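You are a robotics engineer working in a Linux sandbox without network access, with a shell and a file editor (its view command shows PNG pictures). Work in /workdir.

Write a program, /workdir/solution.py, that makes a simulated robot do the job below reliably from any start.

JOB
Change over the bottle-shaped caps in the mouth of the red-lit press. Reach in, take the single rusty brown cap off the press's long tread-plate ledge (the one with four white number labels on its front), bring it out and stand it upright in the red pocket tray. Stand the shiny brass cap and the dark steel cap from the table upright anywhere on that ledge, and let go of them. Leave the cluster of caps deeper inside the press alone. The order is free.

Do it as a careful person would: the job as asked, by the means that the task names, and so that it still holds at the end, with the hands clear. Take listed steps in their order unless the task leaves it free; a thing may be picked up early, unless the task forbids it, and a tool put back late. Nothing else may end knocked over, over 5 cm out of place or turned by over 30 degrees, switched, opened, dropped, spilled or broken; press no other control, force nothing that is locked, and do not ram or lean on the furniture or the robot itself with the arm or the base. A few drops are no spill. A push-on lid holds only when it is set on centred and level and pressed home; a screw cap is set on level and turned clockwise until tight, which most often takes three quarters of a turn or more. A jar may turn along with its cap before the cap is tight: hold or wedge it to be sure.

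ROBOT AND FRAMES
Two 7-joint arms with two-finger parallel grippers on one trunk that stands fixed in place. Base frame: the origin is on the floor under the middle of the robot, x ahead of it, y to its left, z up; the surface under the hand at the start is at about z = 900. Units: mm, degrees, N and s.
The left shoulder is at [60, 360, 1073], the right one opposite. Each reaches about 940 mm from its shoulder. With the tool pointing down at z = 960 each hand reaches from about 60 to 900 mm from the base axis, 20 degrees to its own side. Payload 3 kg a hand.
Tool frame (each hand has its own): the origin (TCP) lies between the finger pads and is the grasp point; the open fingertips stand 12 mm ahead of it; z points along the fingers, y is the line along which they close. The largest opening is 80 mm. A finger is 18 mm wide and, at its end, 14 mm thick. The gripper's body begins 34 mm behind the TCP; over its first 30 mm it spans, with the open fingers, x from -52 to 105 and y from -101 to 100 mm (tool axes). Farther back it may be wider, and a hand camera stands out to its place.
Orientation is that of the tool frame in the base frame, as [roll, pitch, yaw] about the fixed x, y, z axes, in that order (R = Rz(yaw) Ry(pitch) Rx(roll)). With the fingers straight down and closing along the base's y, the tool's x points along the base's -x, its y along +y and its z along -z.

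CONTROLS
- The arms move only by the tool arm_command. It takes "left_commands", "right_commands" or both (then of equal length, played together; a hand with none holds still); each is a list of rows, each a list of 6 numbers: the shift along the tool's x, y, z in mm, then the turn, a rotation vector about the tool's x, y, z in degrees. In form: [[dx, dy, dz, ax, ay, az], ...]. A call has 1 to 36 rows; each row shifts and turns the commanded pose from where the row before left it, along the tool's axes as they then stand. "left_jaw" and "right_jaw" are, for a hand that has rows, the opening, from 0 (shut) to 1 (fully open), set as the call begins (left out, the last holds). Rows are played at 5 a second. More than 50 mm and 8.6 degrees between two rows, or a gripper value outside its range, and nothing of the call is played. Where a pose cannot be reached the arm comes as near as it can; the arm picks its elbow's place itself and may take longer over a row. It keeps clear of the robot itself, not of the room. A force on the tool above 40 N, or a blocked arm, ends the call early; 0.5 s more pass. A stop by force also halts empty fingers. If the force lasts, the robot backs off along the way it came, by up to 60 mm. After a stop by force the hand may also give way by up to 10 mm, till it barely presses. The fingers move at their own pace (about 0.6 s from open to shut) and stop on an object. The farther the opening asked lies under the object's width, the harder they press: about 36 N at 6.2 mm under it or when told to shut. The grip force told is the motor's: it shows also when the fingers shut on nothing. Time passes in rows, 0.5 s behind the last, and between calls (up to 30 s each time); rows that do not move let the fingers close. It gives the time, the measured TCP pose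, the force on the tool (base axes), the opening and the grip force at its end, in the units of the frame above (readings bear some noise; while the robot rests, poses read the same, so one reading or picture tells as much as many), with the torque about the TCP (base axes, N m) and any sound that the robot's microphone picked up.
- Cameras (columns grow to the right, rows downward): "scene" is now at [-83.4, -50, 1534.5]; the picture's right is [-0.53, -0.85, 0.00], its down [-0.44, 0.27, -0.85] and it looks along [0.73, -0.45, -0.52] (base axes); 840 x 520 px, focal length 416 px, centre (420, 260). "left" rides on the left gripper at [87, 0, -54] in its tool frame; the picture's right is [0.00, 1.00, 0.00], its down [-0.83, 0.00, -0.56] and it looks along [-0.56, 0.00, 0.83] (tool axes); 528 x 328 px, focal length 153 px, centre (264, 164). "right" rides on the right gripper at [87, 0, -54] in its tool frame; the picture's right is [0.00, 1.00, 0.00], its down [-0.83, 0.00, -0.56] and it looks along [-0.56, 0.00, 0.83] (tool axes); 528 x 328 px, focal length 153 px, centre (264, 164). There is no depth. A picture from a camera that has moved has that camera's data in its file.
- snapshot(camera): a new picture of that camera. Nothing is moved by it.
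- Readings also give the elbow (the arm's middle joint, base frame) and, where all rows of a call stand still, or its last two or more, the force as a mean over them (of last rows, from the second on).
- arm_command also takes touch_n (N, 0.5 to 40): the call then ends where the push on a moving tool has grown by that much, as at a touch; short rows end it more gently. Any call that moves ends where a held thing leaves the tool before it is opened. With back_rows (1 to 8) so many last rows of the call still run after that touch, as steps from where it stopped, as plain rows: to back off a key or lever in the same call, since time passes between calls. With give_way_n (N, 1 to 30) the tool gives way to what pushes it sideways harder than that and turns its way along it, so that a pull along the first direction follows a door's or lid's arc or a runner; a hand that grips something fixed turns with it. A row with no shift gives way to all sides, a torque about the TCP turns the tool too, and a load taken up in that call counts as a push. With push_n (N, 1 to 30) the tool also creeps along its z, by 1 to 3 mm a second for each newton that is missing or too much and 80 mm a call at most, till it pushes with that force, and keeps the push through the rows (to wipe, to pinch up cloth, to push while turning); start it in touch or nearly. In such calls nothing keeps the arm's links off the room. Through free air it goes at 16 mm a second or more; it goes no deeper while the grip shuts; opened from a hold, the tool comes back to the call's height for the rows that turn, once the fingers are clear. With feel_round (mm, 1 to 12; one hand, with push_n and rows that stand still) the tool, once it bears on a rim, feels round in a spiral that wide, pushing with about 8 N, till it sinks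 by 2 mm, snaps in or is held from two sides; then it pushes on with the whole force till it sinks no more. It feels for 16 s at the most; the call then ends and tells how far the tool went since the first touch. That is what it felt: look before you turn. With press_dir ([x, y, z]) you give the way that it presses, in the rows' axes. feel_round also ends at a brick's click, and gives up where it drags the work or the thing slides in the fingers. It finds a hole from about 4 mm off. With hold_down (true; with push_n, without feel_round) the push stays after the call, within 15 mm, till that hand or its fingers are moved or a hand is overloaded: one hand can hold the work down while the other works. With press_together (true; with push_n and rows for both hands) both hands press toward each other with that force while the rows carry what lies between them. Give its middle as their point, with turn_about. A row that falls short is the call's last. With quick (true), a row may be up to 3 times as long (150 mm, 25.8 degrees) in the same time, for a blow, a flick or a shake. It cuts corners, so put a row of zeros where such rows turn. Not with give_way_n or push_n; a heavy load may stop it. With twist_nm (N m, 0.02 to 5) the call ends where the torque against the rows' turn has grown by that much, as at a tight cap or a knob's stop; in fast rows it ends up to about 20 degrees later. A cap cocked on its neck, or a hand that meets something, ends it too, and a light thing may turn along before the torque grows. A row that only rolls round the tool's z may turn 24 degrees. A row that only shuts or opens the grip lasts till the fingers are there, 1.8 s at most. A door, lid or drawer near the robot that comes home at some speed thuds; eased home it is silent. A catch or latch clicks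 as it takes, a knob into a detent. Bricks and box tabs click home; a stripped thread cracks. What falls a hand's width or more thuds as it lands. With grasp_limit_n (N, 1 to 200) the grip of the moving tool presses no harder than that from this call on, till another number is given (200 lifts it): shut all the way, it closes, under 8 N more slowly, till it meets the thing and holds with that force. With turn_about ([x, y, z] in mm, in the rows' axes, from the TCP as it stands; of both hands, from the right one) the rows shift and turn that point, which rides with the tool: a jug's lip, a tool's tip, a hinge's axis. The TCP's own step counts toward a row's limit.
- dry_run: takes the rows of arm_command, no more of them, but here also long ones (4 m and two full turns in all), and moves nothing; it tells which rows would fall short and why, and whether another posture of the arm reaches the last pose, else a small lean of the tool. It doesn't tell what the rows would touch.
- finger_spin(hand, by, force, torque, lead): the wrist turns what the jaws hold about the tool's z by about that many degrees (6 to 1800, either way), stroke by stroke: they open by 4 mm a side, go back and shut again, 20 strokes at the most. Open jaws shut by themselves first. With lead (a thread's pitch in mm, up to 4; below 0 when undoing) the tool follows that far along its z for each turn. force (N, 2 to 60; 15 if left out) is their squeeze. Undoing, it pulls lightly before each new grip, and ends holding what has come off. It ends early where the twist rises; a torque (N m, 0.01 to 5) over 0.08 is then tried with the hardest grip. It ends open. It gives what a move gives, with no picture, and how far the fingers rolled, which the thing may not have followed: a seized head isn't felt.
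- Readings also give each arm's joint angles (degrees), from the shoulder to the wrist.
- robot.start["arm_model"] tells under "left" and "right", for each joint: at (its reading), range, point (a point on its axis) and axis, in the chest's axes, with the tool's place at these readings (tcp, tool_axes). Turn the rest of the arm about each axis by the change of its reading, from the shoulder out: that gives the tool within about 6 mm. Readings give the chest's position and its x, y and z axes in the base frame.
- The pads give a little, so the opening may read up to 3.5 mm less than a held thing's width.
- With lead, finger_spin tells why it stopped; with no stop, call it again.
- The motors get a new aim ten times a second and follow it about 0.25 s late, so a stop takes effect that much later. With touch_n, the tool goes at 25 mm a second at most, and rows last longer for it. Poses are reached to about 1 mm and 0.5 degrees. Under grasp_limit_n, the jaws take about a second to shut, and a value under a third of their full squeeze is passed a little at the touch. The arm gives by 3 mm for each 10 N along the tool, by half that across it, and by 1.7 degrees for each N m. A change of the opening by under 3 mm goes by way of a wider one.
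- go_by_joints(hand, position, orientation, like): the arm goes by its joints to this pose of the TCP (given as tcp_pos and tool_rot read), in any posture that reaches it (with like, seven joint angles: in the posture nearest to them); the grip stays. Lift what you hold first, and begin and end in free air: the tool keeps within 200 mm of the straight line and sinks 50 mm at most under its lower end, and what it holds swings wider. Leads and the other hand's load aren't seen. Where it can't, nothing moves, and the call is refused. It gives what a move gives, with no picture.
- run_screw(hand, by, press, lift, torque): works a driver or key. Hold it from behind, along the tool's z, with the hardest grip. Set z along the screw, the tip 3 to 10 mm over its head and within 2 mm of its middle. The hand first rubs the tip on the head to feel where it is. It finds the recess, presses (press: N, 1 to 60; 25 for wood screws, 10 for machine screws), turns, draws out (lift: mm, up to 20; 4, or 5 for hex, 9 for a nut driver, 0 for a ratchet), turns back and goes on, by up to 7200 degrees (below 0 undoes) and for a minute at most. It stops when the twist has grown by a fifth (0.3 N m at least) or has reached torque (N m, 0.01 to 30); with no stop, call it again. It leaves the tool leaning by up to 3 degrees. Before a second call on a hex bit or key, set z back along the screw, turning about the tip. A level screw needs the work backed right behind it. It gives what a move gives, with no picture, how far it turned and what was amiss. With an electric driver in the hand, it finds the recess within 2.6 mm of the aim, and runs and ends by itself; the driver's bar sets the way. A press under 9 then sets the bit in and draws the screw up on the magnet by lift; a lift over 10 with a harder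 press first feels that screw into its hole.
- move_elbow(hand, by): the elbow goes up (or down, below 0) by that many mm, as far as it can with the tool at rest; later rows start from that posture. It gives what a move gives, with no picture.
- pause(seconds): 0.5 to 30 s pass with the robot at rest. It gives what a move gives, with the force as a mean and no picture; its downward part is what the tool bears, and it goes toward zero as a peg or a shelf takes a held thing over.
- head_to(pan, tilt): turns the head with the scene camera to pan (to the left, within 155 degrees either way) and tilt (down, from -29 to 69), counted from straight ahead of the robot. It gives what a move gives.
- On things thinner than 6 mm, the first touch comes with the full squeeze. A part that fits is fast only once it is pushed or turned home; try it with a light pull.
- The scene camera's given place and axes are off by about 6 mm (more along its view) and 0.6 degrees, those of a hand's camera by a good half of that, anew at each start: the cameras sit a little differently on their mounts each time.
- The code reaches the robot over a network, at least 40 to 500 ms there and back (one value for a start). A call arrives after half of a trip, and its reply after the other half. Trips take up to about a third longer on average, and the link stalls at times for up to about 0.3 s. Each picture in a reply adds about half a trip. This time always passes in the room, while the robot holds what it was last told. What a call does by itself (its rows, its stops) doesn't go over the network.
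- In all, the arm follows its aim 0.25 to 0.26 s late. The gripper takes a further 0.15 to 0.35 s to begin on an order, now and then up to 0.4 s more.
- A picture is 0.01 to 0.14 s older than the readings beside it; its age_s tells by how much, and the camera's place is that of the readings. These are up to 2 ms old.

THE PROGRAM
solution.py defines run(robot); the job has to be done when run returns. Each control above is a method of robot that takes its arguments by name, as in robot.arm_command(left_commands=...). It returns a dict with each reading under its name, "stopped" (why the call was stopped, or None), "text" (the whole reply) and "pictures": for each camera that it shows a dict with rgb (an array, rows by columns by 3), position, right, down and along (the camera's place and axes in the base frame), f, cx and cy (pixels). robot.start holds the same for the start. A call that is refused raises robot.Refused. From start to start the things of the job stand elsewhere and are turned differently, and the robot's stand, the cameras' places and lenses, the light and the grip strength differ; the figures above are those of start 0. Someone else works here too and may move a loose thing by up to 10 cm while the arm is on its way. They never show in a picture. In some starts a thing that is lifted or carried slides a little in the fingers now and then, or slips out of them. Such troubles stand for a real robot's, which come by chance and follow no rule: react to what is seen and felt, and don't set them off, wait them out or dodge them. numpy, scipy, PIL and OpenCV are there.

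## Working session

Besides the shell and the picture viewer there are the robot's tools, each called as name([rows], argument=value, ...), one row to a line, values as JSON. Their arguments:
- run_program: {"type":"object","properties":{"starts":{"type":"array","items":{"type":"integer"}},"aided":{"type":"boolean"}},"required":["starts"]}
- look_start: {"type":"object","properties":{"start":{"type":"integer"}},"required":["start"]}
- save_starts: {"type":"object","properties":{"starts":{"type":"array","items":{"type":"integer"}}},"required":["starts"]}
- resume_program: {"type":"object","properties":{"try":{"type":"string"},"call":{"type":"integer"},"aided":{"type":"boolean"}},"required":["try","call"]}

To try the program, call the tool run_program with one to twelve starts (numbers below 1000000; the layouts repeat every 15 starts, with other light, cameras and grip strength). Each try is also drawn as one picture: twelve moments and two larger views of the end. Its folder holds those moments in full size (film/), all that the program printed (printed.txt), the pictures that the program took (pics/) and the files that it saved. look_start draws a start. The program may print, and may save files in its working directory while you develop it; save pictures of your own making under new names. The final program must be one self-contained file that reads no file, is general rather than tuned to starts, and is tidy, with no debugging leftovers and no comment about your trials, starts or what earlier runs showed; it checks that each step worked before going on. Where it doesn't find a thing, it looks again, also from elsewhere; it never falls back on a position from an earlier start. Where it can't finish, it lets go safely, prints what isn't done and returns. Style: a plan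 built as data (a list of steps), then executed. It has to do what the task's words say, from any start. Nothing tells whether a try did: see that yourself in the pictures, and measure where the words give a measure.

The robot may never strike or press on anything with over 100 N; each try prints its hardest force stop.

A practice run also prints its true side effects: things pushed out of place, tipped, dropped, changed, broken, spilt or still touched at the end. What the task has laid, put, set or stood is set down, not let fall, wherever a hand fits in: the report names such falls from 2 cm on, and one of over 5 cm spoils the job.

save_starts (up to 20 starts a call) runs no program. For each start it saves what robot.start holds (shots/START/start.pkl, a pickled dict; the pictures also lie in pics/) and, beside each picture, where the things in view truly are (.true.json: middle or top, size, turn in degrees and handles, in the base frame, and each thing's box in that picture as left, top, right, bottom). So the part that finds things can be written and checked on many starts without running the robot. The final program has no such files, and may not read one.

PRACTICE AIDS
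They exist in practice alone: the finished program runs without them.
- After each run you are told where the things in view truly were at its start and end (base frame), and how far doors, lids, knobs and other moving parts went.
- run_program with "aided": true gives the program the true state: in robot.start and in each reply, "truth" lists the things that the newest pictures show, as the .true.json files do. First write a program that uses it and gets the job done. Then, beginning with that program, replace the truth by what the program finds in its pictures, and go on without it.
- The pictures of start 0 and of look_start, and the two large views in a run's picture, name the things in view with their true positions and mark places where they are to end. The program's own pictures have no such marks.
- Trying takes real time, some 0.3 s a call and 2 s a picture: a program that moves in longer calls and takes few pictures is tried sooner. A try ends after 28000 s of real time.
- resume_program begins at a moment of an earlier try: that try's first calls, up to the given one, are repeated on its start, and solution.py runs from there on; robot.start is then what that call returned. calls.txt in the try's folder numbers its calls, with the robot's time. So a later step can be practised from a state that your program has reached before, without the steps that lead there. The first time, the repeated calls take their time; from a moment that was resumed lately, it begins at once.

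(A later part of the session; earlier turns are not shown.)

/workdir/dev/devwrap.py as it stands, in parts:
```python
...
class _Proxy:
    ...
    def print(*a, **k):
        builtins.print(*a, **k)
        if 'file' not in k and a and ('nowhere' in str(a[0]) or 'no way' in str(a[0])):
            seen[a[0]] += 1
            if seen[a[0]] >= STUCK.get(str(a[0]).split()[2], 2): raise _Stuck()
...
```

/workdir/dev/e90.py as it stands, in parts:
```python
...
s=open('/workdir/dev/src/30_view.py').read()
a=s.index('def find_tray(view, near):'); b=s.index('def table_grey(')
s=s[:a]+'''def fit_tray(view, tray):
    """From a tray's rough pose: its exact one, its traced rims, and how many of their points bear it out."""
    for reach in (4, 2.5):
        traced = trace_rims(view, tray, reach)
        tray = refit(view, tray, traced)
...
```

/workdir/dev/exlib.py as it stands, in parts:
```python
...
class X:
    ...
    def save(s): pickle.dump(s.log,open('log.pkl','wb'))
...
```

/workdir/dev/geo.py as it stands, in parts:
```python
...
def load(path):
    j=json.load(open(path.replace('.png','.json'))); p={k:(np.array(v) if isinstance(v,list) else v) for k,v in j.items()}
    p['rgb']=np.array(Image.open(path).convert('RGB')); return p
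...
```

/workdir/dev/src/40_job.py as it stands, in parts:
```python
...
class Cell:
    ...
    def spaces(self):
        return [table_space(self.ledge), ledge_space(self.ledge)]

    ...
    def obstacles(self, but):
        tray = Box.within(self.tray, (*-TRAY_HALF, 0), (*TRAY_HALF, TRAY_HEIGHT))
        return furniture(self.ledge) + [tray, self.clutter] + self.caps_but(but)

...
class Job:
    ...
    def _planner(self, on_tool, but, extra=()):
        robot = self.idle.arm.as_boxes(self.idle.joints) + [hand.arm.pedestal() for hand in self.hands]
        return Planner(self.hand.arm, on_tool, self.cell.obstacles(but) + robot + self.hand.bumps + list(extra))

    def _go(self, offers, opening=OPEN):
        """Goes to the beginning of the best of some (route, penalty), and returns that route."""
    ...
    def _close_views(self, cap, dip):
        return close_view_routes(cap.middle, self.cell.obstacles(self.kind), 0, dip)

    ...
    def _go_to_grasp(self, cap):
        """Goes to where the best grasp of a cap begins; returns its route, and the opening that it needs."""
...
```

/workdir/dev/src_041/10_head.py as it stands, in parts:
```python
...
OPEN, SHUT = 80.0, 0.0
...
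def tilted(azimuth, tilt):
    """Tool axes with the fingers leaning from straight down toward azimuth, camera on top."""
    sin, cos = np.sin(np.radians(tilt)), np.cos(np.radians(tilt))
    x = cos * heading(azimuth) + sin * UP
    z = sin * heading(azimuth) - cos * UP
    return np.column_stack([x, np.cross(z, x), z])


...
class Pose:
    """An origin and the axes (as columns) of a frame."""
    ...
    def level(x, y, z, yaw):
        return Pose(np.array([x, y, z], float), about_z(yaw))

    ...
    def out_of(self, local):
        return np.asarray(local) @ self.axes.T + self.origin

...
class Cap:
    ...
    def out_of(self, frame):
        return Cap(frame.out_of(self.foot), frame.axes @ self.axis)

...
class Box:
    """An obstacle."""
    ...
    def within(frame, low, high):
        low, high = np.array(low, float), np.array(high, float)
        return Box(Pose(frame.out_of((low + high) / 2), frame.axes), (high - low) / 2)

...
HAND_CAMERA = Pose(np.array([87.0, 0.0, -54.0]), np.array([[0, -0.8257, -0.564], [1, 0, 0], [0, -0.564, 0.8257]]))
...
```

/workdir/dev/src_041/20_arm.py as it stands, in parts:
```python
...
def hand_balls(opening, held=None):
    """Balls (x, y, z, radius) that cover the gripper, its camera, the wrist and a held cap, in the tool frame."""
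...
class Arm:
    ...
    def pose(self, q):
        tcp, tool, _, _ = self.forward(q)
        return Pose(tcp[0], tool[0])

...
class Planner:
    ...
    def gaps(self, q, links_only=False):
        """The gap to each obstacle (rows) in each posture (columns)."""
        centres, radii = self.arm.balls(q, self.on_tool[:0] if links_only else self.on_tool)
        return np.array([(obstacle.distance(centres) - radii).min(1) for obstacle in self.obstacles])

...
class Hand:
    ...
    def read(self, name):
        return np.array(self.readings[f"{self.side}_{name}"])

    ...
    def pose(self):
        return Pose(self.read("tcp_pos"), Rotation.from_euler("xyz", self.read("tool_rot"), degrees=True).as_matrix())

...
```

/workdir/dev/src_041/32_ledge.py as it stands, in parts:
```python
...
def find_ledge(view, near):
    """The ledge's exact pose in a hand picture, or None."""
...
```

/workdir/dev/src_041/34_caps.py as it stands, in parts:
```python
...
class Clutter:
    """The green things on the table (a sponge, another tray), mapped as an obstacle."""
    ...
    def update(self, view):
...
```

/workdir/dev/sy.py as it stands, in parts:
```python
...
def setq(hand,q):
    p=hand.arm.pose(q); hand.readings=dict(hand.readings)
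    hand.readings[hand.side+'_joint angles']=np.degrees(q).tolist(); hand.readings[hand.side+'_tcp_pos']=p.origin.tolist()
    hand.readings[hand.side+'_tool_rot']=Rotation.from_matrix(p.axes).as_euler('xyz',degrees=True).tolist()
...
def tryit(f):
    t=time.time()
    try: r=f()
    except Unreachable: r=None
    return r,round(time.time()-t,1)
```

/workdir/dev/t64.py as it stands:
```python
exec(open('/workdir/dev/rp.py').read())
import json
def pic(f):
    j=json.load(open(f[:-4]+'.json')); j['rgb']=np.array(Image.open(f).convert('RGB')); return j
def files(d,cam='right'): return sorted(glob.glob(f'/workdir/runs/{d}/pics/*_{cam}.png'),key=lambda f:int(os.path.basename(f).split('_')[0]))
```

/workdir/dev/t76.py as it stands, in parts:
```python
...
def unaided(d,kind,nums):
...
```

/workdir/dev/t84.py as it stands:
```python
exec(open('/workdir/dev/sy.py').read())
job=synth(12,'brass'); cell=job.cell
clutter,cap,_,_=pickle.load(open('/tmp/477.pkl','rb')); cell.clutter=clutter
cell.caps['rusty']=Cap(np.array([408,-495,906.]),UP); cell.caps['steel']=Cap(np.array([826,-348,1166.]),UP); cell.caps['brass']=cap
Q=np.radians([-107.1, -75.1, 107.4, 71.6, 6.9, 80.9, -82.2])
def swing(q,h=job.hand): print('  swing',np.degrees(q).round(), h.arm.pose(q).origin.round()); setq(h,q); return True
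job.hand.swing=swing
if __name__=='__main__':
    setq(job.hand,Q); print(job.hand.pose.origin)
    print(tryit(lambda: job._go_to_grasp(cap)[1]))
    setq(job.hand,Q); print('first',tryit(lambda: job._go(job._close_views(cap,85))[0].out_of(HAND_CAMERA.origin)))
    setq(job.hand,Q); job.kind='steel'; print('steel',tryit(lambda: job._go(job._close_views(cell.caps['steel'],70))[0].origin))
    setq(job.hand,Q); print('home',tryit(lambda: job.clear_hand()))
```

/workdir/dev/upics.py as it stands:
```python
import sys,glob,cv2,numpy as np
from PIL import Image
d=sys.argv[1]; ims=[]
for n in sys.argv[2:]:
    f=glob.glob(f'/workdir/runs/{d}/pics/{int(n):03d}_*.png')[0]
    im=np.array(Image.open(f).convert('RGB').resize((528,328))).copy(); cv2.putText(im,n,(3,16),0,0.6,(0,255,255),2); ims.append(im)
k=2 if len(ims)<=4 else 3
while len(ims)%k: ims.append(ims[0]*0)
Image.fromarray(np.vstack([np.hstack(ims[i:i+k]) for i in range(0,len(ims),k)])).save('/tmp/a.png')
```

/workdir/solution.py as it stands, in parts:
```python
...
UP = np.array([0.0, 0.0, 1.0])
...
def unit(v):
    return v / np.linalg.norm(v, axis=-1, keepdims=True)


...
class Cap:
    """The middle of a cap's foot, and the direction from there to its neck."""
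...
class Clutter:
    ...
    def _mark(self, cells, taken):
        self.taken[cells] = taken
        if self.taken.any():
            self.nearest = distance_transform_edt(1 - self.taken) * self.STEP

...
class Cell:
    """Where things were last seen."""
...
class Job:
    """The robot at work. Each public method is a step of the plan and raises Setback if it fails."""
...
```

```bash
cd /workdir/dev; cat devwrap.py; grep -il refus ../runs/*/log.txt ../runs/*/calls.txt 2>/dev/null | head; cat > t85.py <<'P'
exec(open('/workdir/dev/t84.py').read().split("if __name__")[0])
setq(job.hand,Q)
tr=job._planner(hand_balls(OPEN),None,cell.spaces())
g=tr.gaps(Q[None])[:,0]
for k in np.argsort(g)[:8]:
    o=tr.obstacles[k]; print(k,round(g[k],1),type(o).__name__, getattr(o,'half',None), o.centre.origin.round() if isinstance(o,Box) else '')
import itertools
job.hand.swing=lambda q: (setq(job.hand,q),True)[1]
for dx,dy in ((-4,0),(4,0),(0,4),(0,-4),(-8,0)):
    cell.ledge=Pose.level(855+dx,-100+dy,1166,0)
    setq(job.hand,Q); setq(job.idle,np.radians([37.4, -46.3, -20.5, 94.6, -18.8, 128.3, 11.0])); print(dx,dy,tryit(lambda: job._go_to_grasp(cap)[1]),flush=True)
P
time python t85.py
```

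```text
# ---- development wrapper: records every call
import pickle as _pickle, time as _time, traceback as _tb
_run = run
STUCK = {'rusty': 6}
class _Stuck(BaseException): pass
class _Proxy:
    def __init__(s, robot): s.r = robot; s.start = robot.start; s.Refused = robot.Refused; s.calls = []; s.log = open('log.txt', 'w'); s.clock = 0
    def __getattr__(s, name):
        def call(**kw):
            import sys
            f = sys._getframe(1); st = []
            while f and len(st) < 7: st.append(f.f_code.co_name); f = f.f_back
            try: o = getattr(s.r, name)(**kw)
            except s.r.Refused as e:
                s.calls.append((name, kw, 'refused', st)); print(len(s.calls), name, 'REFUSED', e, file=s.log, flush=True); raise
            s.calls.append((name, kw, o, st)); s.clock = o.get('clock', s.clock)
            side = kw.get('hand') or kw.get('camera') or ('left' if 'left_commands' in kw else 'right')
            print(len(s.calls), s.clock, name, '<'.join(x for x in st if x not in ('play', 'run', 'carry_out', '<genexpr>', '<module>')), o.get(side + '_tcp_pos', ''), o.get(side + '_grip_width', ''), o.get('stopped') or '', file=s.log, flush=True)
            return o
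        return call
def run(robot):
    p = _Proxy(robot); t = _time.process_time()
    if robot.start.get('clock', 0) > 1:     # resumed: bring the arms to a start posture
        base = _pickle.load(open('/workdir/shots/0/start.pkl', 'rb'))
        for side in ('right', 'left'):
            if robot.start[side + '_tcp_pos'][2] < 1400:
                o = robot.go_by_joints(hand=side, position=[330, -420 if side == 'right' else 420, 1400], orientation=[180, 0, 180], like=[4, -33, -7, 101, -4, 112, -3])
        p.start = {**base, **o, **robot.snapshot(camera='scene')}
    global print
    import builtins, collections; seen = collections.Counter()
    def print(*a, **k):
        builtins.print(*a, **k)
        if 'file' not in k and a and ('nowhere' in str(a[0]) or 'no way' in str(a[0])):
            seen[a[0]] += 1
            if seen[a[0]] >= STUCK.get(str(a[0]).split()[2], 2): raise _Stuck()
    try: _run(p)
    except _Stuck: pass
    finally:
        _pickle.dump((p.start, p.calls), open('calls.pkl', 'wb')); print('cpu', round(_time.process_time() - t), 'clock', p.clock)
../runs/014_start122/log.txt
../runs/014_start130/log.txt
../runs/020_start131/log.txt
../runs/021_start152/log.txt
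../runs/022_start160/log.txt
../runs/023_start131/log.txt
../runs/023_start152/log.txt
45 -32.5 Box [375.  755.   42.5] [ 530. -235.  942.]
24 37.6 Box [38. 38. 39.] [485. 155. 939.]
1 46.3 Box [ 75.5 520.   28. ] [ 854.  -90. 1138.]
0 52.5 Box [ 600. 2000.   30.] [ 755. -100.  870.]
46 68.5 Box [ 82.5 515.   42.5] [ 858.  -90. 1208.]
2 71.6 Box [  3.5 520.   10. ] [ 782.  -90. 1176.]
26 80.6 Clutter None 
7 92.4 Box [ 21. 610.  13.] [ 924.  -10. 1013.]
-4 0 (54.0, 9.8)
4 0 (54.0, 14.1)
0 4 (54.0, 14.5)
0 -4 (54.0, 14.4)
-8 0 (54.0, 6.8)
real	0m59.904s
user	1m0.036s
sys	0m0.056s
```

```bash
cd /workdir; grep -ih refus runs/*/log.txt | cut -c1-260 | sort | uniq -c | sort -rn | head -20; for d in runs/023_start131 runs/022_start160; do grep -n -i -B2 -A2 refus $d/log.txt | cut -c1-150| head -12; grep -c . $d/log.txt; grep -c . $d/calls.txt; done
```

```text
      2 44 go_by_joints REFUSED it found no way there; nothing moved
      2 43 go_by_joints REFUSED it found no way there; nothing moved
      2 42 go_by_joints REFUSED it found no way there; nothing moved
      2 41 go_by_joints REFUSED it found no way there; nothing moved
      2 40 go_by_joints REFUSED it found no way there; nothing moved
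      2 39 go_by_joints REFUSED it found no way there; nothing moved
      2 38 go_by_joints REFUSED it found no way there; nothing moved
      2 37 go_by_joints REFUSED it found no way there; nothing moved
      2 36 go_by_joints REFUSED it found no way there; nothing moved
      2 35 go_by_joints REFUSED it found no way there; nothing moved
      2 34 go_by_joints REFUSED it found no way there; nothing moved
      2 165 go_by_joints REFUSED it found no way there; nothing moved
      1 45 go_by_joints REFUSED it found no way there; nothing moved
      1 33 go_by_joints REFUSED it found no way there; nothing moved
      1 303 go_by_joints REFUSED it found no way there; nothing moved
      1 302 go_by_joints REFUSED it found no way there; nothing moved
      1 301 go_by_joints REFUSED it found no way there; nothing moved
      1 300 go_by_joints REFUSED it found no way there; nothing moved
      1 299 go_by_joints REFUSED it found no way there; nothing moved
      1 298 go_by_joints REFUSED it found no way there; nothing moved
163-163 340.1 pause rest<_look<_look_from<_inspect<_search<_locate<move_cap [225.3, -23.7, 1060.9] 79.8 
164-164 340.1 snapshot _look<_look_from<_inspect<_search<_locate<move_cap   
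165:165 go_by_joints REFUSED it found no way there; nothing moved
166-166 343.3 go_by_joints _go_by_joints<swing<_go<_look_from<_inspect<_search [122.1, -33.5, 1020.2] 79.8 
167-167 345.0 go_by_joints _go_by_joints<swing<_go<_look_from<_inspect<_search [158.0, -25.4, 998.3] 79.8 
273
272
31-31 63.8 pause rest<_look<_check_hold<_pick<move_cap [697.1, -329.5, 1054.8] 36.9 
32-32 63.8 snapshot _look<_check_hold<_pick<move_cap   
33:33 go_by_joints REFUSED it found no way there; nothing moved
34:34 go_by_joints REFUSED it found no way there; nothing moved
35:35 go_by_joints REFUSED it found no way there; nothing moved
36:36 go_by_joints REFUSED it found no way there; nothing moved
37:37 go_by_joints REFUSED it found no way there; nothing moved
38:38 go_by_joints REFUSED it found no way there; nothing moved
39:39 go_by_joints REFUSED it found no way there; nothing moved
40:40 go_by_joints REFUSED it found no way there; nothing moved
41:41 go_by_joints REFUSED it found no way there; nothing moved
42:42 go_by_joints REFUSED it found no way there; nothing moved
120
108
```

```bash
cd /workdir/dev; cat > probe477.py <<'P'


import pickle as _pickle, time as _time
class _Proxy:
    def __init__(s, robot):
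        s.r = robot; s.Refused = robot.Refused
        s.start = {**_pickle.load(open('/workdir/shots/0/start.pkl', 'rb')), **robot.pause(seconds=0.5)}
    def __getattr__(s, name):
        def call(**kw):
            try: o = getattr(s.r, name)(**kw)
            except s.r.Refused as e:
                print(name, 'REFUSED', e, np.round(kw.get('like', 0)), np.round(kw.get('position', 0))); raise
            if name != 'snapshot': print(name, np.round(kw.get('like', 0)), o['right_tcp_pos'], o['right_joint angles'], o['stopped'])
            return o
        return call
def run(robot):
    job = Job(_Proxy(robot)); job.hand, job.idle = job.hands[1], job.hands[0]; job.main = job.hand
    job.cell = cell = Cell(Pose.level(377, -430, 900, 0), Pose.level(855, -100, 1166, 0)); job.kind = 'brass'
    g = cell.clutter.grid; tx, ty = 377, -430
    cell.clutter._mark(((np.abs(g[...,0]-tx-198)<80)&(np.abs(g[...,1]-ty+130)<125))|((np.abs(g[...,0]-tx-180)<48)&(np.abs(g[...,1]-ty-220)<62)),1)
    cell.caps['rusty']=Cap(np.array([408,-495,906.]),UP); cell.caps['steel']=Cap(np.array([826,-348,1166.]),UP)
    cap = cell.caps['brass'] = Cap(np.array([778.15, -253.96, 918.2]), unit(np.array([-1, -0.07, 0])))
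    job.hand.lens = {'grey': 1}
    t = _time.process_time()
    try: print(job._go_to_grasp(cap)[1])
    except Setback as e: print('setback', e)
    print(_time.process_time() - t)
P
cat solution_041.py probe477.py > ../solution.py
```

```text
(no output)
```

resume_program(try="041_start477", call=242)

```text
start 477: the program ran to its end; ended at 464 s after 4 calls; force stops 0; side effects: cap master tipped; picture: runs/043_start477/film.png
truly, at the start (base frame, mm): rusty cap middle [879.0, -421.0, 1205.0], turned -102.0 degrees; pocket tray middle [377.0, -430.0, 915.0], turned -90.0 degrees; brass master cap middle [347.0, -255.0, 939.0], turned -112.0 degrees; tread plate ledge top [855.0, -100.0, 1166.0], turned -90.0 degrees; stock steel cap middle [406.0, -75.0, 939.0], turned 64.0 degrees
truly, at the end (base frame, mm): rusty cap middle [408.0, -495.0, 945.0], turned 168.0 degrees; pocket tray middle [377.0, -430.0, 915.0], turned -90.0 degrees; brass master cap middle [737.0, -256.0, 918.0], turned -86.0 degrees; tread plate ledge top [855.0, -100.0, 1166.0], turned -90.0 degrees; stock steel cap middle [826.0, -348.0, 1205.0], turned 99.0 degrees; scouring sponge middle [557.0, -210.0, 916.0]; right start button middle [485.0, -355.0, 962.0], slid to -0.0 (shut 0.0, open 4.0); pocket tray middle [575.0, -560.0, 915.0], turned -93.0 degrees; inner right reject bin middle [1016.0, -228.0, 967.0], turned -90.0 degrees; right reject bin middle [1016.0, -485.0, 967.0], turned -90.0 degrees
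truly, parts that move: right start button slides from 0 (shut) to 4 (open) mm: -0 at the start, -0 to -0 on the way, -0 at the end; left start button slides from 0 (shut) to 4 (open) mm: -0 at the start, -0 to -0 on the way, -0 at the end
go_by_joints [-80. -68. 103. 106.   6.  73. -79.] [576.3, -130.0, 976.1] [-79.9, -66.4, 103.3, 105.8, 4.5, 73.0, -77.9] None
go_by_joints [-66. -24.  82. 115. -18.  48. -21.] [641.5, -186.3, 1175.1] [-65.7, -23.5, 82.2, 114.9, -19.8, 48.5, -20.6] None
go_by_joints [-52.  17.  61. 124. -41.  23.  35.] [682.2, -260.9, 1017.6] [-48.1, 15.5, 56.7, 124.9, -38.3, 21.7, 33.4] None
54.0
15.128666096
```

```bash
cd /workdir; cp dev/solution_041.py solution.py
```

```text
(no output)
```

```bash
cd /workdir/dev; cat > t86.py <<'P'
exec(open('/workdir/dev/t76.py').read().split("if __name__=='__main__' and")[0])
job,V=unaided('041_start477','brass',range(0,283))
cell=job.cell; ns=sorted(V); print(ns[:8])
for n in ns[1:8]:
    l=find_ledge(V[n],cell.ledge)
    if l is not None: print(n,l.origin.round(1),round(l.yaw,2)); cell.ledge=l; break
cell.clutter=Clutter(cell.tray.origin)
for n in ns[1:]:
    if n<=272: cell.clutter.update(V[n])
cell.caps['rusty']=Cap(np.array([408,-495,906.]),UP); cell.caps['steel']=Cap(np.array([826,-348,1166.]),UP)
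cap=pickle.load(open('/tmp/477.pkl','rb'))[1]
setq(job.idle,np.radians([37.4, -46.3, -20.5, 94.6, -18.8, 128.3, 11.0]))
def swing(q,h=job.hand): print('  swing',np.degrees(q).round(), h.arm.pose(q).origin.round()); setq(h,q); return True
job.hand.swing=swing
for q0 in ([-35,-41,22,150,60,58,96],[59,-73,-58,151,-49,48,-187],[-81,-68,47,147,84,97,86]):
    setq(job.hand,np.radians(q0)); cell.caps.pop('brass',None); print('from',q0)
    r=job._go(job._close_views(cap,85)); c1=r[0].out_of(HAND_CAMERA.origin); print(' first',c1.round())
    sight=unit(c1-cap.middle)
    r=job._go([(route,p) for route,p in job._close_views(cap,50) if 0.5<unit(route[0].out_of(HAND_CAMERA.origin)-cap.middle)@sight<0.85]); print(' second',r[0].out_of(HAND_CAMERA.origin).round())
for n in (275,282): cell.clutter.update(V[n])
cell.caps['brass']=cap
setq(job.hand,np.radians([-107.1, -75.1, 107.4, 71.6, 6.9, 80.9, -82.2])); print(tryit(lambda: job._go_to_grasp(cap)[1]))
Image.fromarray(np.uint8(cell.clutter.taken*255)).resize((900,900),0).save('/tmp/a.png')
pickle.dump((cell.clutter,cell.ledge,cell.tray,cap),open('/tmp/477b.pkl','wb'))
P
time python t86.py
```

```text
[0, 9, 13, 18, 22, 29, 33, 36]
29 [ 855.   -99.5 1166. ] 0.14
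from [-35, -41, 22, 150, 60, 58, 96]
  swing [ -17.    5.   26.  128.  -16.   22. -157.] [ 668. -257. 1040.]
 first [ 721. -257. 1127.]
  swing [ -2.  11.  28. 124. -67.  53. -80.] [ 627. -197.  995.]
  swing [  4.  17.  27. 123. -89.  62. -48.] [ 641. -174.  977.]
 second [ 636. -170. 1079.]
from [59, -73, -58, 151, -49, 48, -187]
  swing [  61.    7.  -51.  128.    0.   21. -169.] [ 668. -257. 1040.]
 first [ 721. -257. 1127.]
  swing [ 60.  33. -31. 103. -52.  64. -57.] [ 675. -146.  977.]
 second [ 672. -140. 1079.]
from [-81, -68, 47, 147, 84, 97, 86]
  swing [ -42.    7.   51.  127.  -24.   23. -152.] [ 668. -257. 1040.]
 first [ 721. -257. 1127.]
  swing [ -29.    4.   49.  135. -109.   39.  -48.] [ 619. -213. 1007.]
  swing [ -28.    9.   49.  136. -114.   43.  -44.] [ 619. -213.  977.]
 second [ 612. -211. 1079.]
  swing [-93. -71. 105.  91.   6.  76. -81.] [ 647. -130.  976.]
  swing [-52.  18.  61. 124. -41.  23.  35.] [ 682. -261. 1017.]
(54.0, 16.1)
real	0m39.764s
user	0m38.828s
sys	0m0.847s
```

```bash
cd /workdir; grep -h "go_by_joints" runs/*/log.txt | grep -v REFUSED | awk '{ $1=""; $2=""; print }' | grep -E "\] [0-9.]+ [A-Za-z]" | sed -E 's/^.*\] //' | cut -c1-150 | sort | uniq -c | sort -k2 -n | tail -50; echo; grep -h "arm_command" runs/*/log.txt | grep -E "\] [0-9.]+ [A-Za-z]" | sed -E 's/^.*\] //' | grep -iv touch | cut -c1-150 | sort | uniq -c | sort -k2 -n | tail -30
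```

```text
     14 0.0 stopped (left hand): the held thing left the tool; the commanded pose is now the measured one
     40 0.0 stopped (right hand): the held thing left the tool; the commanded pose is now the measured one
      3 0.1 stopped (left hand): the held thing left the tool; the commanded pose is now the measured one
     13 0.1 stopped (right hand): the held thing left the tool; the commanded pose is now the measured one
      2 0.2 stopped (left hand): the held thing left the tool; the commanded pose is now the measured one
      6 0.2 stopped (right hand): the held thing left the tool; the commanded pose is now the measured one
      1 0.3 stopped (right hand): the held thing left the tool; the commanded pose is now the measured one
      2 29.5 stopped (right hand): the held thing left the tool; the commanded pose is now the measured one
      1 29.6 stopped (right hand): the held thing left the tool; the commanded pose is now the measured one
      2 29.7 stopped (right hand): the held thing left the tool; the commanded pose is now the measured one
      1 29.8 stopped (right hand): the held thing left the tool; the commanded pose is now the measured one
      2 29.9 stopped (right hand): the held thing left the tool; the commanded pose is now the measured one
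      1 30.1 stopped (right hand): the held thing left the tool; the commanded pose is now the measured one
      1 30.2 stopped (right hand): the held thing left the tool; the commanded pose is now the measured one
      1 32.7 stopped (left hand): the held thing left the tool; the commanded pose is now the measured one
      1 36.8 stopped (left hand): the arm was blocked; the commanded pose is now the measured one
      5 36.8 stopped (left hand): the force on the tool passed its limit at 40 N (the readings are from after the stop); the commanded pose is now the measure
      1 79.2 stopped (left hand): the force on the tool passed its limit at 40 N (the readings are from after the stop); the commanded pose is now the measure
      1 79.5 stopped (right hand): the force on the tool passed its limit at 40 N (the readings are from after the stop); the commanded pose is now the measur
      1 79.7 stopped (left hand): the force on the tool passed its limit at 42 N (the readings are from after the stop); the commanded pose is now the measure
      1 79.7 stopped (left hand): the force on the tool passed its limit at 43 N (the readings are from after the stop); the commanded pose is now the measure
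      1 79.7 stopped (left hand): the force on the tool passed its limit at 47 N (the readings are from after the stop); the commanded pose is now the measure
      1 79.7 stopped (left hand): the force on the tool passed its limit at 50 N (the readings are from after the stop); the commanded pose is now the measure
      1 79.7 stopped (left hand): the force on the tool passed its limit at 52 N (the readings are from after the stop); the commanded pose is now the measure
      2 79.7 stopped (left hand): the force on the tool passed its limit at 45 N (the readings are from after the stop); the commanded pose is now the measure
      2 79.7 stopped (left hand): the force on the tool passed its limit at 46 N (the readings are from after the stop); the commanded pose is now the measure
      5 79.7 stopped (left hand): the force on the tool passed its limit at 40 N (the readings are from after the stop); the commanded pose is now the measure
      1 79.8 stopped (left hand): the force on the tool passed its limit at 40 N (the readings are from after the stop); the commanded pose is now the measure
      1 79.9 stopped (left hand): the force on the tool passed its limit at 40 N (the readings are from after the stop); the commanded pose is now the measure

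      2 36.8 stopped in row 21 (right hand): the force on the tool changed by as much as was asked; the commanded pose now lies on the row's line, as far alon
      2 36.8 stopped in row 22 (right hand): the force on the tool changed by as much as was asked; the commanded pose now lies on the row's line, as far alon
      2 36.8 stopped in row 23 (left hand): the force on the tool changed by as much as was asked; the commanded pose now lies on the row's line, as far along
      3 36.8 stopped in row 26 (right hand): the force on the tool changed by as much as was asked; the commanded pose now lies on the row's line, as far alon
      8 36.8 stopped in row 23 (right hand): the force on the tool changed by as much as was asked; the commanded pose now lies on the row's line, as far alon
     13 36.8 stopped in row 24 (right hand): the force on the tool changed by as much as was asked; the commanded pose now lies on the row's line, as far alon
      1 36.9 stopped in row 25 (right hand): the force on the tool changed by as much as was asked; the commanded pose now lies on the row's line, as far alon
      8 36.9 stopped in row 23 (right hand): the force on the tool changed by as much as was asked; the commanded pose now lies on the row's line, as far alon
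      8 36.9 stopped in row 24 (right hand): the force on the tool changed by as much as was asked; the commanded pose now lies on the row's line, as far alon
      1 37.0 stopped in row 27 (right hand): the force on the tool changed by as much as was asked; the commanded pose now lies on the row's line, as far alon
      1 37.0 stopped in row 8 (right hand): the force on the tool changed by as much as was asked; the commanded pose now lies on the row's line, as far along
      4 37.0 stopped in row 23 (right hand): the force on the tool changed by as much as was asked; the commanded pose now lies on the row's line, as far alon
      4 37.0 stopped in row 24 (right hand): the force on the tool changed by as much as was asked; the commanded pose now lies on the row's line, as far alon
      2 37.1 stopped in row 23 (right hand): the force on the tool changed by as much as was asked; the commanded pose now lies on the row's line, as far alon
      1 37.2 stopped in row 23 (right hand): the force on the tool changed by as much as was asked; the commanded pose now lies on the row's line, as far alon
      1 53.3 stopped in row 12 (left hand): the force on the tool changed by as much as was asked; the commanded pose now lies on the row's line, as far along
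      1 53.5 stopped in row 11 (left hand): the force on the tool changed by as much as was asked; the commanded pose now lies on the row's line, as far along
      1 53.5 stopped in row 15 (right hand): the force on the tool changed by as much as was asked; the commanded pose now lies on the row's line, as far alon
      1 53.6 stopped in row 4 (left hand): the force on the tool changed by as much as was asked; the commanded pose now lies on the row's line, as far along 
      1 53.7 stopped in row 12 (left hand): the force on the tool changed by as much as was asked; the commanded pose now lies on the row's line, as far along
      1 53.7 stopped in row 12 (right hand): the force on the tool changed by as much as was asked; the commanded pose now lies on the row's line, as far alon
      2 53.7 stopped in row 15 (right hand): the force on the tool changed by as much as was asked; the commanded pose now lies on the row's line, as far alon
      1 53.8 stopped in row 13 (left hand): the force on the tool changed by as much as was asked; the commanded pose now lies on the row's line, as far along
      1 53.8 stopped in row 15 (right hand): the force on the tool changed by as much as was asked; the commanded pose now lies on the row's line, as far alon
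      1 53.9 stopped in row 16 (left hand): the force on the tool changed by as much as was asked; the commanded pose now lies on the row's line, as far along
      1 54.1 stopped in row 16 (left hand): the force on the tool changed by as much as was asked; the commanded pose now lies on the row's line, as far along
      1 54.2 stopped in row 14 (left hand): the force on the tool changed by as much as was asked; the commanded pose now lies on the row's line, as far along
      1 79.8 stopped in row 3 (left hand): the force on the tool passed its limit at 40 N (the readings are from after the stop); the commanded pose is now th
      1 79.9 stopped in row 3 (right hand): the force on the tool passed its limit at 40 N (the readings are from after the stop); the commanded pose is now t
      1 79.9 stopped in row 4 (right hand): the force on the tool passed its limit at 40 N (the readings are from after the stop); the commanded pose is now t
```

```bash
cd /workdir/dev; cat > t87.py <<'P'
exec(open('/workdir/dev/t84.py').read().split("if __name__")[0])
cell.clutter,cell.ledge,cell.tray,cap=pickle.load(open('/tmp/477b.pkl','rb'))
job.hand.swing=lambda q: (setq(job.hand,q),True)[1]
# hand as it carries a cap toward the ledge, above where the cap came to lie
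for o in ((690,-260,1090),(690,-260,1150),(660,-250,1100)):
    job.hand.bumps=[Box.within(Pose(np.array(o,float),tilted(0,45)),(-40,-60,-200),(60,60,0))]
    setq(job.hand,np.radians([-35,-41,22,150,60,58,96])); cell.caps.pop('brass',None)
    r,_=tryit(lambda: job._go(job._close_views(cap,85))); c1=r[0].out_of(HAND_CAMERA.origin); sight=unit(c1-cap.middle)
    r,_=tryit(lambda: job._go([(route,p) for route,p in job._close_views(cap,50) if 0.5<unit(route[0].out_of(HAND_CAMERA.origin)-cap.middle)@sight<0.85]))
    cell.caps['brass']=cap
    print(o,'first',c1.round(),'second',r and r[0].out_of(HAND_CAMERA.origin).round(),np.degrees(job.hand.joints).round(),'grasp',tryit(lambda: job._go_to_grasp(cap)[1]),flush=True)
P
time python t87.py; cat ../runs/041_start472/printed.txt; ls ../runs/041_start472/pics | grep png | tr '\n' ' '; awk '{printf "%s:%s:%s  ", $1,$2,substr($4,1,2)} END {print ""}' ../runs/041_start472/calls.txt; grep -v -E "^[0-9]+ [0-9.]+ s [a-z_]+$" ../runs/041_start472/calls.txt | head
```

```text
(690, -260, 1090) first [ 716. -390. 1079.] second [ 628. -164. 1169.] [-42.  15.  78. 122. -77.  67. -64.] grasp (None, 2.3)
(690, -260, 1150) first [ 687. -348. 1100.] second [ 636. -170. 1079.] [  4.  17.  27. 123. -89.  62. -48.] grasp (70.0, 1.8)
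(660, -250, 1100) first [ 687. -348. 1100.] second None [-34.  15.  26. 120.  65.  46.  63.] grasp (None, 2.3)
stand the rusty cap in the tray: the fingers are empty
stand the rusty cap in the tray: the fingers are empty
stand the rusty cap in the tray: the fingers are empty
stand the rusty cap in the tray: the fingers met something beside the cap
stand the steel cap on the ledge: the fingers are empty
stand the steel cap on the ledge: the fingers are empty
stand the steel cap on the ledge: the fingers are empty
stand the brass cap on the ledge: the fingers are empty
stand the brass cap on the ledge: stopped in row 6 (right hand): the force on the tool passed its limit at 40 N (the readings are from after the stop); the commanded pose is now the measured one
stand the brass cap on the ledge: the fingers are empty
stand the brass cap on the ledge: the fingers are empty
All three caps stand in their places.
000_left.png 000_right.png 000_scene.png 007_right.png 011_right.png 015_right.png 019_right.png 026_right.png 030_right.png 034_right.png 044_right.png 048_right.png 052_right.png 056_right.png 060_right.png 070_right.png 074_right.png 077_right.png 081_right.png 084_right.png 092_right.png 098_right.png 102_right.png 105_right.png 110_right.png 124_right.png 128_right.png 133_right.png 142_right.png 146_right.png 150_right.png 154_right.png 159_right.png 163_right.png 168_right.png 171_right.png 174_right.png 183_right.png 188_right.png 191_right.png 194_right.png 198_right.png 204_right.png 212_right.png 216_right.png 222_right.png 226_right.png 235_right.png 238_right.png 246_right.png 250_right.png 255_right.png 266_right.png 269_right.png 273_right.png 277_right.png 286_right.png 290_right.png 297_right.png 300_right.png 303_right.png 310_right.png 316_right.png 319_right.png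 324_right.png 327_right.png 339_right.png 346_right.png 350_right.png 354_right.png 358_right.png 361_right.png 367_right.png 374_right.png 378_right.png 382_right.png 385_right.png 388_right.png 394_right.png 399_right.png 405_right.png 408_right.png 411_right.png 415_right.png 1:3.5:ar  2:5.7:ar  3:13.7:go  4:15.0:pa  5:15.4:sn  6:21.1:go  7:22.4:pa  8:22.8:sn  9:28.9:go  10:30.2:pa  11:30.5:sn  12:36.0:go  13:37.3:pa  14:37.6:sn  15:42.8:go  16:45.8:go  17:48.7:go  18:50.1:pa  19:50.4:sn  20:56.5:go  21:57.8:pa  22:58.1:sn  23:61.3:ar  24:62.6:pa  25:63.0:sn  26:64.6:ar  27:67.2:ar  28:69.5:ar  29:71.7:ar  30:74.1:ar  31:75.7:go  32:77.1:pa  33:77.4:sn  34:80.6:go  35:81.9:pa  36:82.2:sn  37:85.6:go  38:86.9:pa  39:87.2:sn  40:94.1:go  41:95.3:pa  42:95.7:sn  43:98.8:ar  44:100.1:pa  45:100.4:sn  46:102.1:ar  47:104.5:ar  48:107.4:ar  49:109.6:ar  50:112.0:ar  51:114.5:go  52:115.8:pa  53:116.2:sn  54:119.8:go  55:121.1:pa  56:121.4:sn  57:125.5:go  58:126.8:pa  59:127.1:sn  60:133.6:go  61:135.0:pa  62:135.2:sn  63:138.5:ar  64:139.8:pa  65:140.1:sn  66:141.8:ar  67:144.2:ar  68:146.2:ar  69:150.2:ar  70:151.5:pa  71:151.8:sn  72:156.4:go  73:159.0:ar  74:161.6:go  75:162.9:pa  76:163.3:sn  77:166.2:go  78:167.5:pa  79:167.8:sn  80:171.8:go  81:173.1:pa  82:173.4:sn  83:180.3:go  84:183.1:go  85:184.4:pa  86:184.7:sn  87:187.4:ar  88:189.6:ar  89:191.9:ar  90:193.7:ar  91:195.8:ar  92:197.3:ar  93:199.4:ar  94:202.7:go  95:205.7:go  96:208.6:go  97:209.9:pa  98:210.2:sn  99:214.1:go  100:215.3:pa  101:215.6:sn  102:221.7:go  103:224.9:go  104:226.2:pa  105:226.5:sn  106:229.1:ar  107:231.3:ar  108:235.1:ar  109:237.3:ar  110:239.3:ar  111:241.3:ar  112:242.6:pa  113:242.9:sn  114:246.7:go  115:248.6:go  116:249.9:pa  117:250.2:sn  118:253.6:ar  119:254.9:pa  120:255.2:sn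  121:257.4:ar  122:263.0:ar  123:264.3:pa  124:264.6:sn  125:267.7:ar  126:270.2:ar  127:271.5:pa  128:271.8:sn  129:275.0:go  130:277.6:go  131:278.8:pa  132:279.2:sn  133:281.8:go  134:283.5:go  135:284.9:pa  136:285.1:sn  137:291.2:go  138:292.6:pa  139:292.9:sn  140:296.0:ar  141:297.3:pa  142:297.6:sn  143:299.2:ar  144:301.6:ar  145:304.6:ar  146:306.8:ar  147:309.4:ar  148:313.0:go  149:314.3:pa  150:314.6:sn  151:318.4:go  152:320.9:go  153:322.2:pa  154:322.5:sn  155:325.8:go  156:327.1:pa  157:327.4:sn  158:333.4:go  159:334.7:pa  160:335.1:sn  161:338.3:ar  162:339.6:pa  163:339.9:sn  164:341.5:ar  165:343.9:ar  166:346.3:ar  167:348.1:ar  168:349.4:pa  169:349.7:sn  170:354.7:go  171:356.8:go  172:359.4:ar  173:361.2:go  174:363.3:go  175:364.6:pa  176:364.9:sn  177:368.8:go  178:370.0:go  179:371.3:pa  180:371.6:sn  181:375.0:go  182:377.5:go  183:379.4:go  184:380.7:pa  185:380.9:sn  186:388.9:go  187:392.1:go  188:393.4:pa  189:393.6:sn  190:396.2:ar  191:398.4:ar  192:402.4:ar  193:404.6:ar  194:406.6:ar  195:408.6:ar  196:409.9:pa  197:410.2:sn  198:414.2:go  199:415.6:pa  200:415.9:sn  201:418.3:ar  202:424.4:ar  203:426.6:ar  204:429.0:ar  205:432.0:go  206:433.3:pa  207:433.6:sn  208:436.8:go  209:438.4:go  210:439.7:pa  211:440.0:sn  212:446.8:go  213:449.2:go  214:450.5:pa  215:450.8:sn  216:453.7:ar  217:455.9:ar  218:459.9:ar  219:462.3:ar  220:464.9:ar  221:466.9:ar  222:469.5:ar  223:472.6:go  224:473.9:pa  225:474.2:sn  226:477.1:go  227:478.4:pa  228:478.7:sn  229:482.1:go  230:483.8:go  231:485.1:pa  232:485.4:sn  233:492.2:go  234:494.5:go  235:495.8:pa  236:496.1:sn  237:498.8:ar  238:501.0:ar  239:505.1:ar  240:507.3:ar  241:509.3:ar  242:511.3:ar  243:512.6:pa  244:512.9:sn  245:517.6:go  246:520.6:go  247:521.9:pa  248:522.2:sn  249:526.5:ar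  250:531.9:ar  251:534.1:ar  252:536.5:ar  253:537.9:pa  254:538.2:sn  255:543.9:go  256:545.2:pa  257:545.5:sn  258:548.7:ar  259:550.0:pa  260:550.3:sn  261:551.9:ar  262:554.5:ar  263:557.5:ar  264:559.3:ar  265:560.6:pa  266:560.9:sn  267:565.0:go  268:568.0:go  269:570.2:ar  270:572.7:go  271:574.0:pa  272:574.4:sn  273:578.0:go  274:579.3:pa  275:579.6:sn  276:583.5:go  277:585.4:go  278:586.7:pa  279:587.0:sn  280:592.9:go  281:594.2:pa  282:594.5:sn  283:597.2:ar  284:599.5:ar  285:603.5:ar  286:605.7:ar  287:607.6:ar  288:609.5:ar  289:613.7:go  290:615.5:go  291:617.7:go  292:619.0:pa  293:619.4:sn  294:622.2:ar  295:623.7:ar  296:626.2:ar  297:629.8:go  298:633.1:go  299:634.4:pa  300:634.7:sn  301:637.9:go  302:639.2:go  303:640.5:pa  304:640.8:sn  305:644.9:go  306:646.7:go  307:648.1:pa  308:648.4:sn  309:654.7:go  310:656.0:pa  311:656.3:sn  312:659.4:ar  313:660.7:pa  314:661.0:sn  315:662.7:ar  316:665.0:ar  317:667.2:ar  318:669.2:ar  319:670.5:pa  320:670.9:sn  321:675.6:go  322:677.3:go  323:679.5:ar  324:681.1:go  325:683.3:go  326:684.7:pa  327:685.0:sn  328:688.7:go  329:690.0:pa  330:690.3:sn  331:694.2:go  332:696.0:go  333:697.4:pa  334:697.7:sn  335:703.7:go  336:705.0:pa  337:705.3:sn  338:708.5:ar  339:709.7:pa  340:710.0:sn  341:711.7:ar  342:714.1:ar  343:716.3:ar  344:718.3:ar  345:719.6:pa  346:719.9:sn  347:724.9:go  348:726.7:go  349:727.9:pa  350:728.3:sn  351:732.5:ar  352:738.2:ar  353:740.4:ar  354:742.8:ar  355:744.1:pa  356:744.4:sn  357:746.6:go  358:747.9:pa  359:748.2:sn  360:751.7:go  361:753.0:pa  362:753.3:sn  363:757.7:go  364:760.1:go  365:761.4:pa  366:761.8:sn  367:765.2:go  
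real	1m11.094s
user	1m10.378s
sys	0m0.063s
```

View /workdir/runs/041_start472/film.png

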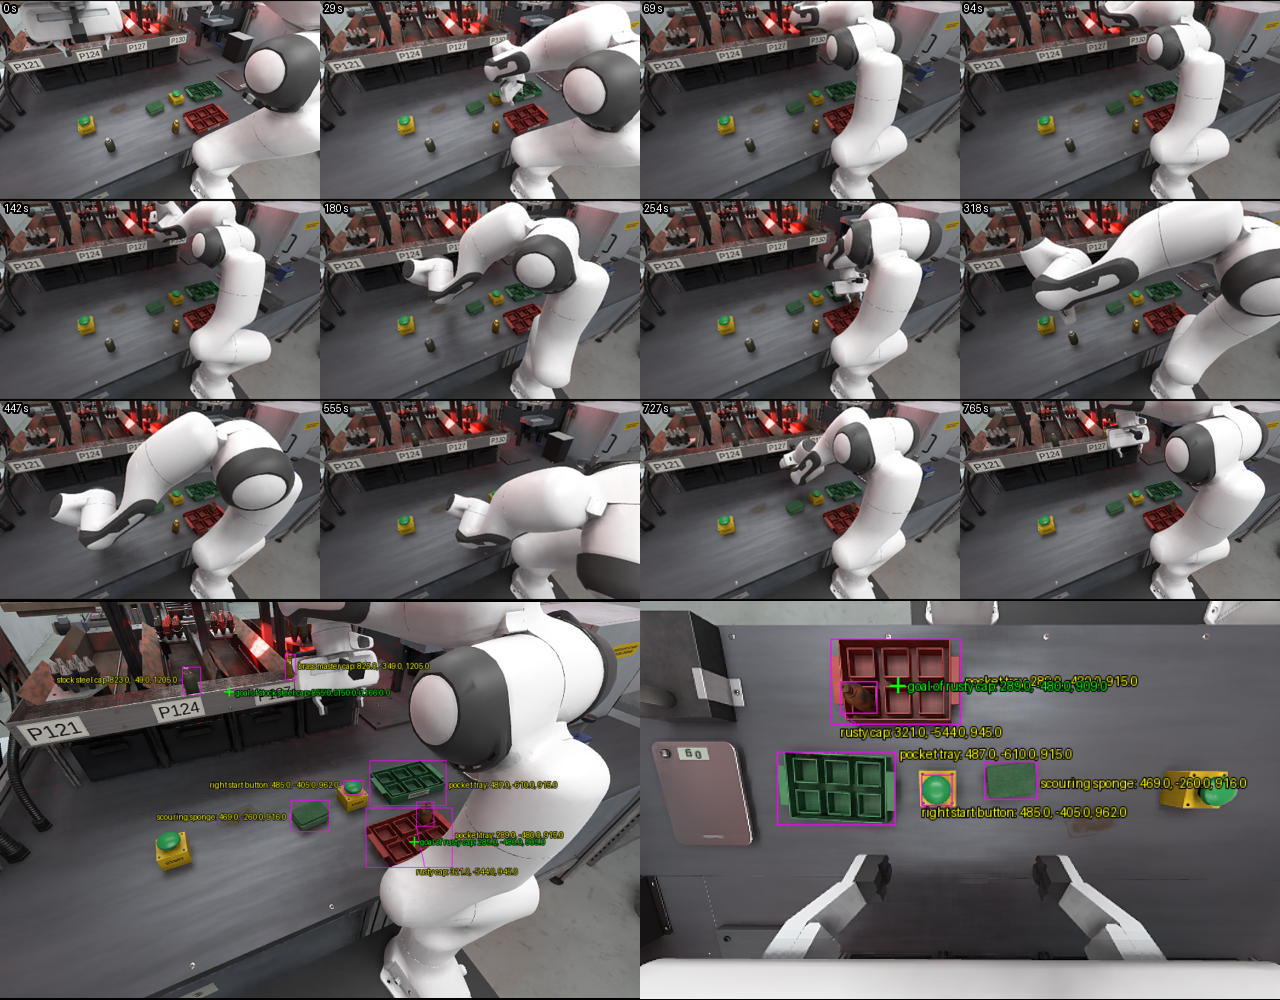

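```bash
cd /workdir/dev; python upics.py 041_start472 316 319 324 327 339 346 350 354 358; python - <<'P'
import json,glob,numpy as np
for n in (316,319,324,327,339,346,350,354,358):
    j=json.load(open(f'/workdir/runs/041_start472/pics/{n}_right.json')); print(n, {k:np.round(v,2).tolist() for k,v in j.items() if k in('position','along','right')})
P
```

```text
316 {'position': [504.4, -316.9, 1257.6], 'right': [-0.64, -0.76, 0.0], 'along': [0.1, -0.09, -0.99]}
319 {'position': [683.8, -338.1, 1127.9], 'right': [0.0, -1.0, 0.0], 'along': [-0.13, -0.0, -0.99]}
324 {'position': [599.3, -251.8, 1079.3], 'right': [-0.64, -0.77, -0.0], 'along': [0.36, -0.3, -0.89]}
327 {'position': [705.0, -250.2, 1091.9], 'right': [-1.0, 0.04, -0.0], 'along': [-0.01, -0.37, -0.93]}
339 {'position': [593.9, -332.6, 1056.2], 'right': [0.17, 0.98, 0.0], 'along': [0.91, -0.16, -0.38]}
346 {'position': [766.3, -379.8, 1417.6], 'right': [-0.0, -1.0, 0.0], 'along': [0.04, -0.0, -1.0]}
350 {'position': [675.9, -347.7, 1148.8], 'right': [-0.0, -1.0, -0.0], 'along': [-0.13, 0.0, -0.99]}
354 {'position': [593.4, -261.3, 1100.0], 'right': [-0.64, -0.77, -0.0], 'along': [0.36, -0.29, -0.89]}
358 {'position': [656.1, -324.3, 1125.8], 'right': [-0.5, -0.86, -0.0], 'along': [0.16, -0.09, -0.98]}
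```

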